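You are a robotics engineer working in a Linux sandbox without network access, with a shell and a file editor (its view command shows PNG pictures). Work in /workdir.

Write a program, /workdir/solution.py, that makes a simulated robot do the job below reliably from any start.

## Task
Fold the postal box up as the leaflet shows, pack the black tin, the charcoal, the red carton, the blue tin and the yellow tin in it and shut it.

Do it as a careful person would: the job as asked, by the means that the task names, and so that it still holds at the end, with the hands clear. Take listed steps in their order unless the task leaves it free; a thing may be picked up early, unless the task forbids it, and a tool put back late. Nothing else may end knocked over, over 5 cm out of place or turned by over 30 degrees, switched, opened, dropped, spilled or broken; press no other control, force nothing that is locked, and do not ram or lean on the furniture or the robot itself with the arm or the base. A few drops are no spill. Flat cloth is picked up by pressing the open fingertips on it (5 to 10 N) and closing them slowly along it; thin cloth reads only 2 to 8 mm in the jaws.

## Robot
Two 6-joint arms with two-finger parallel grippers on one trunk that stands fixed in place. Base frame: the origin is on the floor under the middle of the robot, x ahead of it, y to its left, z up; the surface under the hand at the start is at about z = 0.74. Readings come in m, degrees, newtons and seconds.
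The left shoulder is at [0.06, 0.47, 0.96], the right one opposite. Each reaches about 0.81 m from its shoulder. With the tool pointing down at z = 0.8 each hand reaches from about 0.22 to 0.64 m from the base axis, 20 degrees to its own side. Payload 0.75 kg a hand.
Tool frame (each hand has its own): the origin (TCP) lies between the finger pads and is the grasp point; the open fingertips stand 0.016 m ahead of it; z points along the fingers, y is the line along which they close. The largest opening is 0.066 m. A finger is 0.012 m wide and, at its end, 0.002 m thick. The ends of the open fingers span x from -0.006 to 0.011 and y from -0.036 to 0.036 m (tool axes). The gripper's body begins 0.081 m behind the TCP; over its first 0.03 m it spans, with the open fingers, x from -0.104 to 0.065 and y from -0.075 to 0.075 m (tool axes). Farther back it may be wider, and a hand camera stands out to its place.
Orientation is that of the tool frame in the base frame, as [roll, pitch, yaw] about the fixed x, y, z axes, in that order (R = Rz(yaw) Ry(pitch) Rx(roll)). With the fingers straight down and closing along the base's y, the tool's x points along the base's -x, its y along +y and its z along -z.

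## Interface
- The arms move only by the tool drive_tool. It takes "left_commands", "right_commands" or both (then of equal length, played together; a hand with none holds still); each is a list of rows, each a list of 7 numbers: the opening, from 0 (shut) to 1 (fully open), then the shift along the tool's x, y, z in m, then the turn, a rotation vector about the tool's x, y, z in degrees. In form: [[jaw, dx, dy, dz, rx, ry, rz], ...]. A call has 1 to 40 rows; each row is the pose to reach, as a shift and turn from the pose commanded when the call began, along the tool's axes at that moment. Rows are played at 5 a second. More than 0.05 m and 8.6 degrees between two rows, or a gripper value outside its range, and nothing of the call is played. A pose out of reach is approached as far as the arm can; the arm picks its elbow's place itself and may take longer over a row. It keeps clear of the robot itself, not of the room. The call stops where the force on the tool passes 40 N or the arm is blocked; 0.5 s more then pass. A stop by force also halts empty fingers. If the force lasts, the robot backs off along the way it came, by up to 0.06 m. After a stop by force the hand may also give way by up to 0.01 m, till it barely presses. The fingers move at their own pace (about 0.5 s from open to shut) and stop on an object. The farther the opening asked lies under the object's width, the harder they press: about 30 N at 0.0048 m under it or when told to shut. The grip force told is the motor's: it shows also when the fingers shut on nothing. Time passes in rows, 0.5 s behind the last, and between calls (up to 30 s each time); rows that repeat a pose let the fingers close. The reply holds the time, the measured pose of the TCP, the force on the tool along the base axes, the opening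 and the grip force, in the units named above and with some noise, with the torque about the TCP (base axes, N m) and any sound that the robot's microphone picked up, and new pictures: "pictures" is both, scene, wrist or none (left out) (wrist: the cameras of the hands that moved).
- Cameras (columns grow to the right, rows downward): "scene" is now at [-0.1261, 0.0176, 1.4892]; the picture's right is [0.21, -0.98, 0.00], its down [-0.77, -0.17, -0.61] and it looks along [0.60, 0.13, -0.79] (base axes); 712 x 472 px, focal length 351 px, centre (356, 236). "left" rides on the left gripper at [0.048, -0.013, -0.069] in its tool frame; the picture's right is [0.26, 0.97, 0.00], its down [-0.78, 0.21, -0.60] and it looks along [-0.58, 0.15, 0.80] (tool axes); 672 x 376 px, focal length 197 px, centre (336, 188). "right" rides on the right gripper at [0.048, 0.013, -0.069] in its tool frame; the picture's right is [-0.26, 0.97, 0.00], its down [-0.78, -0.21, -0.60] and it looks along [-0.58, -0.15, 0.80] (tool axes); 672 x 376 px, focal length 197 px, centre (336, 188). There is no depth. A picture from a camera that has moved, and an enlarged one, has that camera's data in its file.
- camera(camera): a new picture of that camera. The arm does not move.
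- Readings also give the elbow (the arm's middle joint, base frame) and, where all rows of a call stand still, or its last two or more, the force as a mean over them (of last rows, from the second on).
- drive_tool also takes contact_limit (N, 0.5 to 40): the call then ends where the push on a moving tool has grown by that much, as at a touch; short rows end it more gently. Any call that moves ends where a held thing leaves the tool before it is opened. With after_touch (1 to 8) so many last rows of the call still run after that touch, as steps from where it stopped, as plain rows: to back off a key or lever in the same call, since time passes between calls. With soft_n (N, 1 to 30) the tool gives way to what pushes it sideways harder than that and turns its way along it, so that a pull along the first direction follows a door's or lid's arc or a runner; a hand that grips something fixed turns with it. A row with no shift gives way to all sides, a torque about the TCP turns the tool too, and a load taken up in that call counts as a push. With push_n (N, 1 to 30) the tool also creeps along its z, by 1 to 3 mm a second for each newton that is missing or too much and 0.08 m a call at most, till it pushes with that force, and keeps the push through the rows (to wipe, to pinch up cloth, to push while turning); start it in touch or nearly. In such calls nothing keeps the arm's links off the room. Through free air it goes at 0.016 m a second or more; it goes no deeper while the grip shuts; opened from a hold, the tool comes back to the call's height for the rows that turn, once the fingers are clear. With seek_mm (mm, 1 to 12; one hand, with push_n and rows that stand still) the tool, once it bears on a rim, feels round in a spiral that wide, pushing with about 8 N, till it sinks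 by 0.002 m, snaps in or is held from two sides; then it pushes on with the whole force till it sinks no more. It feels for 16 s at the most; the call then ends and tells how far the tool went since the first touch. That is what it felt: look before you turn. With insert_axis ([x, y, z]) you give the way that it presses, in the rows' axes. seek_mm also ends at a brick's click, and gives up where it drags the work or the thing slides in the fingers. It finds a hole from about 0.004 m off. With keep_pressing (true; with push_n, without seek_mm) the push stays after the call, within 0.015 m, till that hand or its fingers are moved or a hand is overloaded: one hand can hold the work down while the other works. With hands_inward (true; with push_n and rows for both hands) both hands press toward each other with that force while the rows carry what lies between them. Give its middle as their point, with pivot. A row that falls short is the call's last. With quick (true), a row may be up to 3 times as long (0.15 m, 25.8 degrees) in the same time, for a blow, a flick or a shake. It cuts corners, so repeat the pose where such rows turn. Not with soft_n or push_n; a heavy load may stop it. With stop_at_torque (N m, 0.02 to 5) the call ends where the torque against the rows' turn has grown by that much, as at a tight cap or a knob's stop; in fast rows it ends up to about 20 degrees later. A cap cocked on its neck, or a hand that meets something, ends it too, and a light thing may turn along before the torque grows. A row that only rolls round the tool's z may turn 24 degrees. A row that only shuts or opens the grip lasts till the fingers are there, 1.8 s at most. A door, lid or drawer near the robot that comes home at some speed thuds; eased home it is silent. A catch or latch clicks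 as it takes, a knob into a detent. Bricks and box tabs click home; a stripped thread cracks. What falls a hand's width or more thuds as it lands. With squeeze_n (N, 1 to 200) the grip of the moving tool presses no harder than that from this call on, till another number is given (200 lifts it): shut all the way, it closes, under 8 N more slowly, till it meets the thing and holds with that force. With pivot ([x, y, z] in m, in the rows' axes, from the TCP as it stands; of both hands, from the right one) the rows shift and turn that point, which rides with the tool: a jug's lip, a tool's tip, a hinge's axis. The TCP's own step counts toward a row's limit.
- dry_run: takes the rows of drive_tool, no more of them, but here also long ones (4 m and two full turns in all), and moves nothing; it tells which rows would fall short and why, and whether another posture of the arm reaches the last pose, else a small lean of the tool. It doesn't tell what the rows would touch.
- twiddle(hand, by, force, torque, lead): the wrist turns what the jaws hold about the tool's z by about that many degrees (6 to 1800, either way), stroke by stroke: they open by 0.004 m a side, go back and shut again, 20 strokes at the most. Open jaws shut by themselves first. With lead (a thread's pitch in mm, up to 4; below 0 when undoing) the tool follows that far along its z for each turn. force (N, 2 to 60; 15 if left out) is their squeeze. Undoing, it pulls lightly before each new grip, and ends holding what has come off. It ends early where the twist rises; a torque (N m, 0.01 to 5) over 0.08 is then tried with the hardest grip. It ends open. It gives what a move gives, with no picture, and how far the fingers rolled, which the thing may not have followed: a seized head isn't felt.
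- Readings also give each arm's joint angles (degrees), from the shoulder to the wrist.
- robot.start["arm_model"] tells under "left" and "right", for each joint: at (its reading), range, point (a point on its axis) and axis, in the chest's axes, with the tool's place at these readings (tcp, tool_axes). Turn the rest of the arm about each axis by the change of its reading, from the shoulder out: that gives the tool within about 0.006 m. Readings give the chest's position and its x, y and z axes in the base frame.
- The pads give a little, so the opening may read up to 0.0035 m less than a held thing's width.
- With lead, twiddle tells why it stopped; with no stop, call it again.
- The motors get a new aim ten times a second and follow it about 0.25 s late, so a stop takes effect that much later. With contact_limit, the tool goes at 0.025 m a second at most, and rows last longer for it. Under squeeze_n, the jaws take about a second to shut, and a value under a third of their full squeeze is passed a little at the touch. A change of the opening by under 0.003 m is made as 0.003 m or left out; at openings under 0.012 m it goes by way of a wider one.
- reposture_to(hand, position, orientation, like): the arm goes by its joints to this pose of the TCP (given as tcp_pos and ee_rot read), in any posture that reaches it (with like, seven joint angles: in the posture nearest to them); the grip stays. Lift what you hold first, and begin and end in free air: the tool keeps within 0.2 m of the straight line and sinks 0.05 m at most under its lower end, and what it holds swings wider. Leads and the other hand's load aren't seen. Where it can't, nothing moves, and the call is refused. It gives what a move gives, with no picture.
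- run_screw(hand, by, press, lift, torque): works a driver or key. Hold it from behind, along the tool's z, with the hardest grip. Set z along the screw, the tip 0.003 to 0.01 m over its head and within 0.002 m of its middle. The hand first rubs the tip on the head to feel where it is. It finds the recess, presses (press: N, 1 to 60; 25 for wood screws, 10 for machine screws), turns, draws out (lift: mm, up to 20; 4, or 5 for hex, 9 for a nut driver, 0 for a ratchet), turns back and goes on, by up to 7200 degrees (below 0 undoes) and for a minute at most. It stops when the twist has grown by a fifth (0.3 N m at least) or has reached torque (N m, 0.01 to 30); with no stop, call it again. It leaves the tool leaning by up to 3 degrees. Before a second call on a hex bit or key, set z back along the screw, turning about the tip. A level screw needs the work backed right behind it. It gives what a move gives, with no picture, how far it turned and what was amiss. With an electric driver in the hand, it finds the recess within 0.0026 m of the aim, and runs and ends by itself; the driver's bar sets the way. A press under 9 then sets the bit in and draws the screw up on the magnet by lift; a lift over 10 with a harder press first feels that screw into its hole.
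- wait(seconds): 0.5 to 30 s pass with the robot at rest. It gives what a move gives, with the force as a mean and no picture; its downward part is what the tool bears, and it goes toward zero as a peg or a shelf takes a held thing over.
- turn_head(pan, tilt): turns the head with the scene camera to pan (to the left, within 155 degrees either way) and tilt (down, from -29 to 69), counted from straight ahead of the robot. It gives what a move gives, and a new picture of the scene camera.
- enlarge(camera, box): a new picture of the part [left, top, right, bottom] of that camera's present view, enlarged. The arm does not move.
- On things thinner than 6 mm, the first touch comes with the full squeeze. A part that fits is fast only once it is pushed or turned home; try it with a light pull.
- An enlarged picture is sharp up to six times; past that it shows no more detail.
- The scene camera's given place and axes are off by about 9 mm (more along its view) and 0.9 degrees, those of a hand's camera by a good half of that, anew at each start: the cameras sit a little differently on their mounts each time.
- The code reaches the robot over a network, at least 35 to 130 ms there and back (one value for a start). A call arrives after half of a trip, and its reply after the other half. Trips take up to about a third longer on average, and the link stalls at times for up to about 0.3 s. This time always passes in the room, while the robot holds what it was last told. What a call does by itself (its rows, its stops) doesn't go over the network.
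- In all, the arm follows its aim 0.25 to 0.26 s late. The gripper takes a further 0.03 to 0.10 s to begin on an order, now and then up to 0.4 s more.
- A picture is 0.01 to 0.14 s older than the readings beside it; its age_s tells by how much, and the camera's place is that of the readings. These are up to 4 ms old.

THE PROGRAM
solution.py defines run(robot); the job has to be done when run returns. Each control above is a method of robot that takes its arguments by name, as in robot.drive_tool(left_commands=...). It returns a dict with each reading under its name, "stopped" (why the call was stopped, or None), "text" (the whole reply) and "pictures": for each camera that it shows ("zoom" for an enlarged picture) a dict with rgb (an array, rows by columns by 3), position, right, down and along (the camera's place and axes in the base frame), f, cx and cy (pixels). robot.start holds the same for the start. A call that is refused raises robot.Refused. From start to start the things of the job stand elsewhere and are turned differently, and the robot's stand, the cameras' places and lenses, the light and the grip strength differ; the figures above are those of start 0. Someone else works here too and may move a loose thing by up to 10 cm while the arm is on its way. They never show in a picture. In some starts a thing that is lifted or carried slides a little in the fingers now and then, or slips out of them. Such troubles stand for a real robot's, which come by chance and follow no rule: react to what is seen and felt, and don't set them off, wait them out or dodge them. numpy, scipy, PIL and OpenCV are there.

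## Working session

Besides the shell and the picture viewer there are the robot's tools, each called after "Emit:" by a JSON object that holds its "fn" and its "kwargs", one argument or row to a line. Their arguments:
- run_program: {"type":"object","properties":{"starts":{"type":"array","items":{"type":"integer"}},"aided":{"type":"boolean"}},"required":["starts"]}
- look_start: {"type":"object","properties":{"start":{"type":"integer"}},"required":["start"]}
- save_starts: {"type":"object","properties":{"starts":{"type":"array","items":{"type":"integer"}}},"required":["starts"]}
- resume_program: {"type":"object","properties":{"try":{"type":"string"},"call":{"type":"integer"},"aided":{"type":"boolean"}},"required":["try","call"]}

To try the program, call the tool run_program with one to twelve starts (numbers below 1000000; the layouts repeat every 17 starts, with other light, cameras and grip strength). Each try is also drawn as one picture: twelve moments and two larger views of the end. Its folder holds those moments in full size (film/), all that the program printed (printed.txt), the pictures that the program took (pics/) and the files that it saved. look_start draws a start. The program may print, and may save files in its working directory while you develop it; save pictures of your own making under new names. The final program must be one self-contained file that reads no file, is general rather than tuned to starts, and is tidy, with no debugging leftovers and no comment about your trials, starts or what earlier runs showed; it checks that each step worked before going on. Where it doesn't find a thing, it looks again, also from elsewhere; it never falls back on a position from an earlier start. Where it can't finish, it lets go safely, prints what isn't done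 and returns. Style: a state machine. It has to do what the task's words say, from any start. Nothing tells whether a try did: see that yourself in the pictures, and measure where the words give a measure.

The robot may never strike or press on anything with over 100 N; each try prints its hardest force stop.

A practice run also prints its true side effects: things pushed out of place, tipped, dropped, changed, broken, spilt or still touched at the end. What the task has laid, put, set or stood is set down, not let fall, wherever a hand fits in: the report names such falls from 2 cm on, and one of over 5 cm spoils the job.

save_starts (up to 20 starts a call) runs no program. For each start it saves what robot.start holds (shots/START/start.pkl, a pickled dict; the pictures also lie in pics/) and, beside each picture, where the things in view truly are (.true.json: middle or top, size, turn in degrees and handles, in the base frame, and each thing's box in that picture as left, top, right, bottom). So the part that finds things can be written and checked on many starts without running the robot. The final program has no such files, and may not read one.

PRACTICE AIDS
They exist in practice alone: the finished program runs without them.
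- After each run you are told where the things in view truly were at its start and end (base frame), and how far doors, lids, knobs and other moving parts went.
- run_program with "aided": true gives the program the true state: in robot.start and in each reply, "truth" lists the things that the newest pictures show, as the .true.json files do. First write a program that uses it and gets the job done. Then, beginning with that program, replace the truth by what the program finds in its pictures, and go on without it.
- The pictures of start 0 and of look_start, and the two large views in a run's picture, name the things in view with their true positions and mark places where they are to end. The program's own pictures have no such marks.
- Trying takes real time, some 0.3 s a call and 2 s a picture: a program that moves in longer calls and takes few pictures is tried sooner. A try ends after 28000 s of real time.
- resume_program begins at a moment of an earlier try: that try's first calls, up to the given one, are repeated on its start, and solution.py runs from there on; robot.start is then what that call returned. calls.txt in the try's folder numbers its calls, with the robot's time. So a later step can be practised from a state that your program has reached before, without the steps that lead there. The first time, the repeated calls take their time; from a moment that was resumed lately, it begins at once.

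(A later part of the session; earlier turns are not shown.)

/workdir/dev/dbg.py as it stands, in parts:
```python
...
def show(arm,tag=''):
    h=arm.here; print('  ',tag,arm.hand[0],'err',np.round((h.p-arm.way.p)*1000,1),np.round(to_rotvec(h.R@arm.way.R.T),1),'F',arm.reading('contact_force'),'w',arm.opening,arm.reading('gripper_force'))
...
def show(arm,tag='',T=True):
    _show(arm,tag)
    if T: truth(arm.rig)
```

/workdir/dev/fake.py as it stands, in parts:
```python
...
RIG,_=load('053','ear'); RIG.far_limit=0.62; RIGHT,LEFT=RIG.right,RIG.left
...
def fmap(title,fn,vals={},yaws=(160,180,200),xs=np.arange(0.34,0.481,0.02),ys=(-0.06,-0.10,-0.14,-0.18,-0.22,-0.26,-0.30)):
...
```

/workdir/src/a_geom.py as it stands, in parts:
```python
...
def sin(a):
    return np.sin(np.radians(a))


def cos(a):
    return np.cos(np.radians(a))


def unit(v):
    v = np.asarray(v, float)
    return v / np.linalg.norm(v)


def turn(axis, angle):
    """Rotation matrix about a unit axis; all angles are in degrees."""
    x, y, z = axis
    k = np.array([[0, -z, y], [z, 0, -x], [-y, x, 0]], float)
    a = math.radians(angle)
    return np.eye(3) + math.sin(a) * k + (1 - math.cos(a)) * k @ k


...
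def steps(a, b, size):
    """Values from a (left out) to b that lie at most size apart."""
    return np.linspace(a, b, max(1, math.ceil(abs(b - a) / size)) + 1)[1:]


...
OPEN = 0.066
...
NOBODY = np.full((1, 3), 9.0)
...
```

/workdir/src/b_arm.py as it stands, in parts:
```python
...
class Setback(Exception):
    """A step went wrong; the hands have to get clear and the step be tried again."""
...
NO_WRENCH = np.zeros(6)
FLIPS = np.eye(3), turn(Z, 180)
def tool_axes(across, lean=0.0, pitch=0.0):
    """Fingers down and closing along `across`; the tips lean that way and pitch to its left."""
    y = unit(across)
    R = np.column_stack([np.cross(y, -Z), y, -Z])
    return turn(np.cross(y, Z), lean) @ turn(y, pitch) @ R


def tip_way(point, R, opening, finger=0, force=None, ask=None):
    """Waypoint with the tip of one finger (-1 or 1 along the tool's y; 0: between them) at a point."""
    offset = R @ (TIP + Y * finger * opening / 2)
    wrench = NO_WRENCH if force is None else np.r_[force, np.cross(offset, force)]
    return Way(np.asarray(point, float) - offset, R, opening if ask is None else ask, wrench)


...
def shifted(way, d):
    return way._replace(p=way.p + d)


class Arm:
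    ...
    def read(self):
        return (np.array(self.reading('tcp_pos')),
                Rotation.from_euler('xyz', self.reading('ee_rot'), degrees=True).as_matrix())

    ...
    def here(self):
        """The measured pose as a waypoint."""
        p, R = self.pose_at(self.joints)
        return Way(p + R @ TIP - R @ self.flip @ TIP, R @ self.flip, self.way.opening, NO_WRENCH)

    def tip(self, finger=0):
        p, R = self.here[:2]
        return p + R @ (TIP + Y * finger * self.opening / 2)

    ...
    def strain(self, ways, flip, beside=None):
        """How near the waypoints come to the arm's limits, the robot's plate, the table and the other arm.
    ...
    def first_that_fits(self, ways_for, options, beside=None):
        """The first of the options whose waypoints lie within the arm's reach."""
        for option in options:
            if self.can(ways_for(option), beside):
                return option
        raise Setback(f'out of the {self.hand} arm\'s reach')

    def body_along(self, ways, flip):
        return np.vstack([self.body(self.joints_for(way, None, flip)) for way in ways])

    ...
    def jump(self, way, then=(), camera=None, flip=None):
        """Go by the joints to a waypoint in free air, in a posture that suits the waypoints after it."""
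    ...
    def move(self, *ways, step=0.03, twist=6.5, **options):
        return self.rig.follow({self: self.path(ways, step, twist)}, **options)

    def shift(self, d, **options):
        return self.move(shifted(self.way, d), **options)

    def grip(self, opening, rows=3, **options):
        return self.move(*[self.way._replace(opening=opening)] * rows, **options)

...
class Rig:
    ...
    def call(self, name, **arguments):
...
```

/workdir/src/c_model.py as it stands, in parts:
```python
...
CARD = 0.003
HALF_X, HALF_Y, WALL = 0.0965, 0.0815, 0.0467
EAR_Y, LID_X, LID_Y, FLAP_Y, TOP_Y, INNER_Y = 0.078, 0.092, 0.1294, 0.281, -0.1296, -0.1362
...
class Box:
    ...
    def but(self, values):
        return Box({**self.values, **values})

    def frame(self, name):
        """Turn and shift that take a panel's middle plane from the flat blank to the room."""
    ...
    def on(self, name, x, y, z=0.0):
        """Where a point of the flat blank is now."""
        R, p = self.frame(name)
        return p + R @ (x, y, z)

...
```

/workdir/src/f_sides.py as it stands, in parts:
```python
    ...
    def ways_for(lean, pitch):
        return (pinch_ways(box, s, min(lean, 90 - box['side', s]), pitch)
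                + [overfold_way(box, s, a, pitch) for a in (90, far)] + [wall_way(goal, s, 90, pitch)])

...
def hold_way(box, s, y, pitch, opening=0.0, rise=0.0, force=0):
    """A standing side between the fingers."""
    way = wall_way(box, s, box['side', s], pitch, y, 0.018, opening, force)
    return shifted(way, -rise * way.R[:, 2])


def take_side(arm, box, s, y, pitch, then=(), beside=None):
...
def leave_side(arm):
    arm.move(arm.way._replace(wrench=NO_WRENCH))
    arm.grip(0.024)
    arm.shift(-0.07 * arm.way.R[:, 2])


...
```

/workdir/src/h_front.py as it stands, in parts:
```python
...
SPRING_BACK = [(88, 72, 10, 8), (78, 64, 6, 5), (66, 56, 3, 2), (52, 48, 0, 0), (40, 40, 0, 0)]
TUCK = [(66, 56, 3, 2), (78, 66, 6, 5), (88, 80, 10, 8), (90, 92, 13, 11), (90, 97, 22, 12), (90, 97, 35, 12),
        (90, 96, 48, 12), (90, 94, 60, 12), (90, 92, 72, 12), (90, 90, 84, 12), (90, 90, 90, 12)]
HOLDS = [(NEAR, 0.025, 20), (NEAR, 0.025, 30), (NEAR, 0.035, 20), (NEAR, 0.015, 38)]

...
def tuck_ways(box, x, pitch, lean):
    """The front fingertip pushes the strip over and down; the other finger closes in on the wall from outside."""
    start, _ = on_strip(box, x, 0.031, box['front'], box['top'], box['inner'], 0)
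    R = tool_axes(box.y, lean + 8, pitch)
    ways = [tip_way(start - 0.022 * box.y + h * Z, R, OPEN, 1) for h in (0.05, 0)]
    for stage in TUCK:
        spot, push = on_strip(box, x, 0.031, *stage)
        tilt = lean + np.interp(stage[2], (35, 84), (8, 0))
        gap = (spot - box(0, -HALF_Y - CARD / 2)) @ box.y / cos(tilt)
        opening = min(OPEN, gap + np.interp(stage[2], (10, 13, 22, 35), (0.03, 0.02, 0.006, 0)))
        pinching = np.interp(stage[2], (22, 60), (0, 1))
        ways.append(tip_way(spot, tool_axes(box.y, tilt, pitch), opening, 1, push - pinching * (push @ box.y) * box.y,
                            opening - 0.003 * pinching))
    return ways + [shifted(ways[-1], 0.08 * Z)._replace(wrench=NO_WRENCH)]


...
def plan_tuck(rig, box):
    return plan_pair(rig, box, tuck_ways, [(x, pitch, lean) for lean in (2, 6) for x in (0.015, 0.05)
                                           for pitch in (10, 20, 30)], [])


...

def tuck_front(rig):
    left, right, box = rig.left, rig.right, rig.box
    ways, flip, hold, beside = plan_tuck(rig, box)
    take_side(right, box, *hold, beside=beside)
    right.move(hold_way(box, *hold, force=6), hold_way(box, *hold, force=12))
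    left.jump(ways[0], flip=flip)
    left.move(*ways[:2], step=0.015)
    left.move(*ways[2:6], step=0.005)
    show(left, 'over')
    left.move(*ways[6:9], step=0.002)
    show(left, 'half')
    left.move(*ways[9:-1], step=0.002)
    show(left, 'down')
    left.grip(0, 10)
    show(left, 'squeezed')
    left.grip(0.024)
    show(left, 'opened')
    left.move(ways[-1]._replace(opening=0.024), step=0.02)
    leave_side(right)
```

```bash
cd /workdir
python3 - <<'EOF'
s=open('/workdir/src/h_front.py').read()
s=s.replace("""(90, 92, 13, 11), (90, 97, 22, 12), (90, 97, 35, 12),
        (90, 96, 48, 12), (90, 94, 60, 12), (90, 92, 72, 12), (90, 90, 84, 12), (90, 90, 90, 12)]""","""(90, 90, 13, 11), (90, 92, 24, 12), (90, 90, 38, 9),
        (90, 86, 54, 6), (90, 80, 70, 4), (90, 74, 88, 2), (90, 70, 104, 0)]""")
s=s.replace("0.031","0.033")
s=s.replace("tilt = lean + np.interp(stage[2], (35, 84), (8, 0))","tilt = lean + np.interp(stage[2], (38, 88), (8, 0))")
s=s.replace("(10, 13, 22, 35), (0.03, 0.02, 0.006, 0)","(10, 13, 24, 38), (0.03, 0.02, 0.006, 0)")
s=s.replace("    return ways + [shifted(ways[-1], 0.08 * Z)._replace(wrench=NO_WRENCH)]\n","    return ways + [shifted(ways[-1], 0.08 * Z)]\n")
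a=s.index("def tuck_front")
s=s[:a]+'''def squeeze_wall(arm):
    """Close on the double wall. Letting go in between lets the tabs ride up over the floor."""
    for _ in range(10):
        arm.grip(0, 16)
        show(arm, 'squeezed')
        if arm.opening < DOUBLE_WALL + 0.0006:
            break
        arm.grip(arm.opening + 0.007)
    if not DOUBLE_WALL - 0.002 < arm.opening < DOUBLE_WALL + 0.003:
        raise Setback('the inner wall did not come down')
    spot, R = arm.tip(), arm.here.R
    arm.move(*[tip_way(spot, R, 0, force=-f * Z) for f in (8, 16, *[26] * 8)], squeeze_n=13)
    arm.move(*[tip_way(spot, R, 0, force=-f * Z) for f in (*[18] * 6, 8, 0)], squeeze_n=9)
    show(arm, 'in')


def tuck_front(rig):
    left, right, box = rig.left, rig.right, rig.box
    ways, flip, hold, beside = plan_tuck(rig, box)
    take_side(right, box, *hold, beside=beside)
    right.move(hold_way(box, *hold, force=6), hold_way(box, *hold, force=12))
    left.jump(ways[0], flip=flip)
    left.move(*ways[:2], step=0.015)
    left.move(*ways[2:6], step=0.005)
    show(left, 'over')
    left.move(*ways[6:9], step=0.003)
    show(left, 'half')
    left.move(*ways[9:-1], step=0.003)
    show(left, 'down')
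    squeeze_wall(left)
    left.grip(0.022, squeeze_n=200)
    left.shift(0.08 * Z)
    leave_side(right)


def seat_ways(box, heading):
    """The flat back of the lower finger on top of the wall."""
    R = tool_axes(turn(Z, heading) @ box.y, 52)
    return [tip_way(box(0.015, -0.062, 0.0504 + rise), R, OPEN, -1, force * unit(0.25 * box.y - Z))
            for rise, force in ((0.04, 0), (0.004, 0), (0, 8), (0, 16), (0, 22))]


def seat_front(rig):
    arm = rig.left
    ways = seat_ways(rig.box, arm.first_that_fits(lambda a: seat_ways(rig.box, a), (10, 20, 0)))
    arm.jump(ways[0], ways)
    arm.move(*ways, *ways[-1:] * 12, step=0.015)
    show(arm, 'seated')
    arm.move(*ways[::-1], step=0.015)
'''
s=s.replace("HOLDS = [","DOUBLE_WALL = 0.0096\nHOLDS = [")
open('/workdir/src/h_front.py','w').write(s)
EOF
cat > src/i_lid.py <<'EOF'


# ------------------------------------------------------------------ the lid
# The left hand holds the tray by its front wall while the right one raises the lid and twists its wings and flap in.

GRASPS = [(x, pitch, lean) for lean in (0, 5) for x in (0.0, 0.04) for pitch in (10, 20, 30)]


def grasp_way(box, x, pitch, lean, opening=0.0, rise=0.0, force=0):
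    """The double front wall between the fingers."""
    R = box.R @ tool_axes(Y, lean, pitch)
    return tip_way(box(x, -HALF_Y + 0.0033, 0.014 + rise), R, opening, force=-force * Z)


def grasp_ways(box, grasp):
    return [grasp_way(box, *grasp, 0.032, 0.06), grasp_way(box, *grasp, 0.032), grasp_way(box, *grasp, force=14)]


def take_front(arm, box, grasp, flip):
    top, low, down = grasp_ways(box, grasp)
    arm.jump(top, flip=flip)
    arm.move(top, low, low, low, step=0.02)
    arm.grip(0, 4)
    if not DOUBLE_WALL - 0.004 < arm.opening < DOUBLE_WALL + 0.004:
        raise Setback('the fingers missed the front wall')


def leave_front(arm):
    arm.move(arm.way._replace(wrench=NO_WRENCH))
    arm.grip(0.028)
    arm.shift(0.07 * Z)


def plan_lid(rig, box, ways_for, options, places=()):
    """The right hand's waypoints and flip, and the left hand's grasp and flip, also for these places of the box."""
    left, right = rig.left, rig.right
    for grasp, left_flip in itertools.product(GRASPS, FLIPS):
        holding = grasp_ways(box, grasp) + [grasp_way(b, *grasp) for b in places]
        if left.strain(holding, left_flip, NOBODY) <= 0:
            beside = left.body_along(holding[2:], left_flip)
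            for option in options:
                ways = ways_for(box, *option)
                for flip in FLIPS:
                    if right.strain(ways[::2] + ways[-1:], flip, beside) <= 0:
                        return ways, flip, grasp, left_flip
            break
    raise Setback('the lid is out of reach')


def tipped(box, angle):
    """The box tipped up on the lower edge of its front wall."""
    edge = HALF_Y + CARD / 2
    x, y, z = box(0, edge * (cos(angle) - 1), edge * sin(angle))
    return box.but({'x': x, 'y': y, 'z': z, 'roll': angle})


def raise_ways(box, x, heading):
    """The lower fingertip goes in under the flap, swings the back wall upright, and comes back out."""
    R, ways = tool_axes(turn(Z, heading) @ -box.y, 55), []
    for back, lid, force in RAISE:
        lifted = box.but({'back': back, 'lid': lid})
        ways.append(tip_way(lifted.on('flap', x, FLAP_Y + 0.01, -CARD / 2), R, OPEN, -1,
                            force * lifted.frame('flap')[0][:, 2]))
    return [shifted(ways[0], 0.07 * box.y + 0.03 * Z), shifted(ways[0], 0.06 * box.y), *ways,
            shifted(ways[-1], 0.04 * box.y + 0.02 * Z)]


RAISE = [(9, 6, 0), (20, 9, 2), (32, 8, 2), (44, 8, 2), (56, 8, 2), (68, 8, 2), (80, 8, 2), (90, 10, 2),
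         (78, 5, 1), (64, 2, 0), (46, 0, 0)]
TIPPING = 17


def plan_raise(rig, box):
    return plan_lid(rig, box, raise_ways, list(itertools.product((0, -0.05), (0, -20, -40, 20))), [tipped(box, TIPPING)])


def raise_lid(rig):
    left, right, box = rig.left, rig.right, rig.box
    ways, flip, grasp, left_flip = plan_raise(rig, box)
    take_front(left, box, grasp, left_flip)
    right.jump(ways[0], flip=flip)
    left.move(*[grasp_way(tipped(box, a), *grasp) for a in steps(0, TIPPING, 3)])
    right.move(*ways[:3], ways[2], step=0.015)
    show(right, 'under')
    left.move(*[grasp_way(tipped(box, a), *grasp, force=14 * (1 - a / TIPPING)) for a in steps(TIPPING, 0, 2)])
    show(left, 'lowered')
    right.move(*ways[3:10], step=0.015)
    rig.call('wait', seconds=5)
    show(right, 'up')
    right.move(*ways[10:], step=0.02)
    leave_front(left)


def twist_way(box, name, spot, inward, angle, opening=0.0, rise=0.0):
    """A wing or the flap between the fingers. On the flat blank, their tips are at the spot and they point inward."""
    R, p = box.but({name: angle}).frame(name)
    return tip_way(p + R @ (spot - rise * inward), R @ np.column_stack([np.cross(Z, inward), Z, inward]), opening)


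def twist_ways(box, name, spot, inward, far, back):
    """Take hold, lean the lid to this angle of the back wall, fold far, let it spring back, and let go."""
    start, rest, leaning = box[name], 0.62 * far, box.but({'back': back})

    def way(box, angle, *more):
        return twist_way(box, name, spot, inward, angle, *more)

    there = [way(box.but({'back': a}), start) for a in np.linspace(box['back'], back, 4)[1:]]
    home = [way(box.but({'back': a}), rest) for a in np.linspace(back, box['back'], 4)[1:]]
    return [way(box, start, 0.034, 0.055), way(box, start, 0.034), *there,
            *[way(leaning, a) for a in np.linspace(start, far, 13)[1:]],
            *[way(leaning, a) for a in np.linspace(far, rest, 5)[1:]], *home, way(box, rest, 0.024, 0.05)]


def wing_ways(box, s, pitch, back):
    return twist_ways(box, ('wing', s), np.array([s * (LID_X + 0.026), 0.249, 0]),
                      np.array([-s * sin(pitch), -cos(pitch), 0]), 158, back)


def flap_ways(box, x, pitch, back):
    return twist_ways(box, 'flap', np.array([x, FLAP_Y + 0.013, 0]), np.array([-sin(pitch), -cos(pitch), 0]), 118, back)


def plan_wing(rig, box, s):
    return plan_lid(rig, box, wing_ways, [(s, pitch, back) for pitch in (30, 22) for back in (box['back'], 68, 40)])


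def plan_flap(rig, box):
    return plan_lid(rig, box, flap_ways, [(0, pitch, back) for back in (box['back'], 42, 30) for pitch in (0, 20, 35)])


def twist(rig, ways, flip, grasp, left_flip):
    left, right = rig.left, rig.right
    take_front(left, rig.box, grasp, left_flip)
    left.move(grasp_way(rig.box, *grasp, force=7), grasp_way(rig.box, *grasp, force=14))
    right.jump(ways[0], flip=flip)
    right.move(ways[0], *ways[1:2] * 3, step=0.02)
    right.grip(0, 4)
    show(right, 'pinched')
    if right.opening < 0.0008:
        raise Setback('the fingers missed the lid')
    right.move(*ways[2:11], step=0.015)
    show(right, 'half')
    right.move(*ways[11:17], step=0.015)
    rig.call('wait', seconds=7)
    show(right, 'twisted')
    right.move(*ways[17:-1], step=0.015)
    right.grip(0.024)
    right.move(ways[-1])
    leave_front(left)
EOF
cat > dev/f1.py <<'EOF'
exec(open('/workdir/dev/fake.py').read())
TRAY={**EARS,'front':90,'top':90,'inner':90}; LID={**TRAY,'back':54}
Ys=(-0.02,-0.06,-0.10,-0.14,-0.18); Xs=np.arange(0.32,0.461,0.02)
fmap('raise',lambda b: plan_raise(RIG,b) and '#',TRAY,ys=Ys,xs=Xs)
fmap('near wing',lambda b: plan_wing(RIG,b,1) and '#',LID,ys=Ys,xs=Xs)
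fmap('far wing',lambda b: plan_wing(RIG,b,-1) and '#',LID,ys=Ys,xs=Xs)
fmap('flap',lambda b: plan_flap(RIG,b) and '#',LID,ys=Ys,xs=Xs)
EOF
python3 dev/f1.py
```

```text
raise  x= [0.32 0.34 0.36 0.38 0.4  0.42 0.44 0.46] (160, 180, 200)
  y=-0.02 ########   ########   #####...
  y=-0.06 ########   ########   #####...
  y=-0.10 ########   ########   ######..
  y=-0.14 ########   ########   ###.....
  y=-0.18 #######.   ###.....   ........
  10 ms each
near wing  x= [0.32 0.34 0.36 0.38 0.4  0.42 0.44 0.46] (160, 180, 200)
  y=-0.02 ########   ########   ########
  y=-0.06 ########   ########   ########
  y=-0.10 ########   ########   ########
  y=-0.14 ########   ########   ###.....
  y=-0.18 #######.   ###.....   ........
  10 ms each
far wing  x= [0.32 0.34 0.36 0.38 0.4  0.42 0.44 0.46] (160, 180, 200)
  y=-0.02 ######..   #.......   ........
  y=-0.06 ######..   #.......   ........
  y=-0.10 ######..   #.......   ........
  y=-0.14 ######..   ##......   ........
  y=-0.18 ######..   ###.....   ........
  15 ms each
flap  x= [0.32 0.34 0.36 0.38 0.4  0.42 0.44 0.46] (160, 180, 200)
  y=-0.02 ########   ########   ########
  y=-0.06 ########   ########   ########
  y=-0.10 ########   ########   ########
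  y=-0.14 ########   ########   ###.....
  y=-0.18 .######.   ###.....   ........
  26 ms each
```

```bash
cd /workdir; ls; ls src dev; wc -l src/*.py
```

```text
__pycache__
dev
pics
runs
shots
solution.py
src
start0
dev:
ba.py
c1.py
camerr.py
dbg.py
e1.py
e10.py
e11.py
e12.py
e13.py
e14.py
e15.py
e16.py
e2.py
e3.py
e4.py
e5.py
e6.py
e7.py
e8.py
e9.py
f1.py
fake.py
kin.py
lib0.py
m1.py
m2.py
m3.py
m4.py
m5.py
m6.py
mk.py
mk.sh
mont.py
off.py
old_front.txt
ov.py
rect.py
rig1.py
s1.py
s2.py
s3.py
see.py

src:
a_geom.py
b_arm.py
c_model.py
d_see.py
e_sight.py
f_sides.py
g_ears.py
h_front.py
i_lid.py
  122 src/a_geom.py
  332 src/b_arm.py
  157 src/c_model.py
  231 src/d_see.py
  104 src/e_sight.py
  196 src/f_sides.py
   80 src/g_ears.py
  148 src/h_front.py
  149 src/i_lid.py
 1519 total
```

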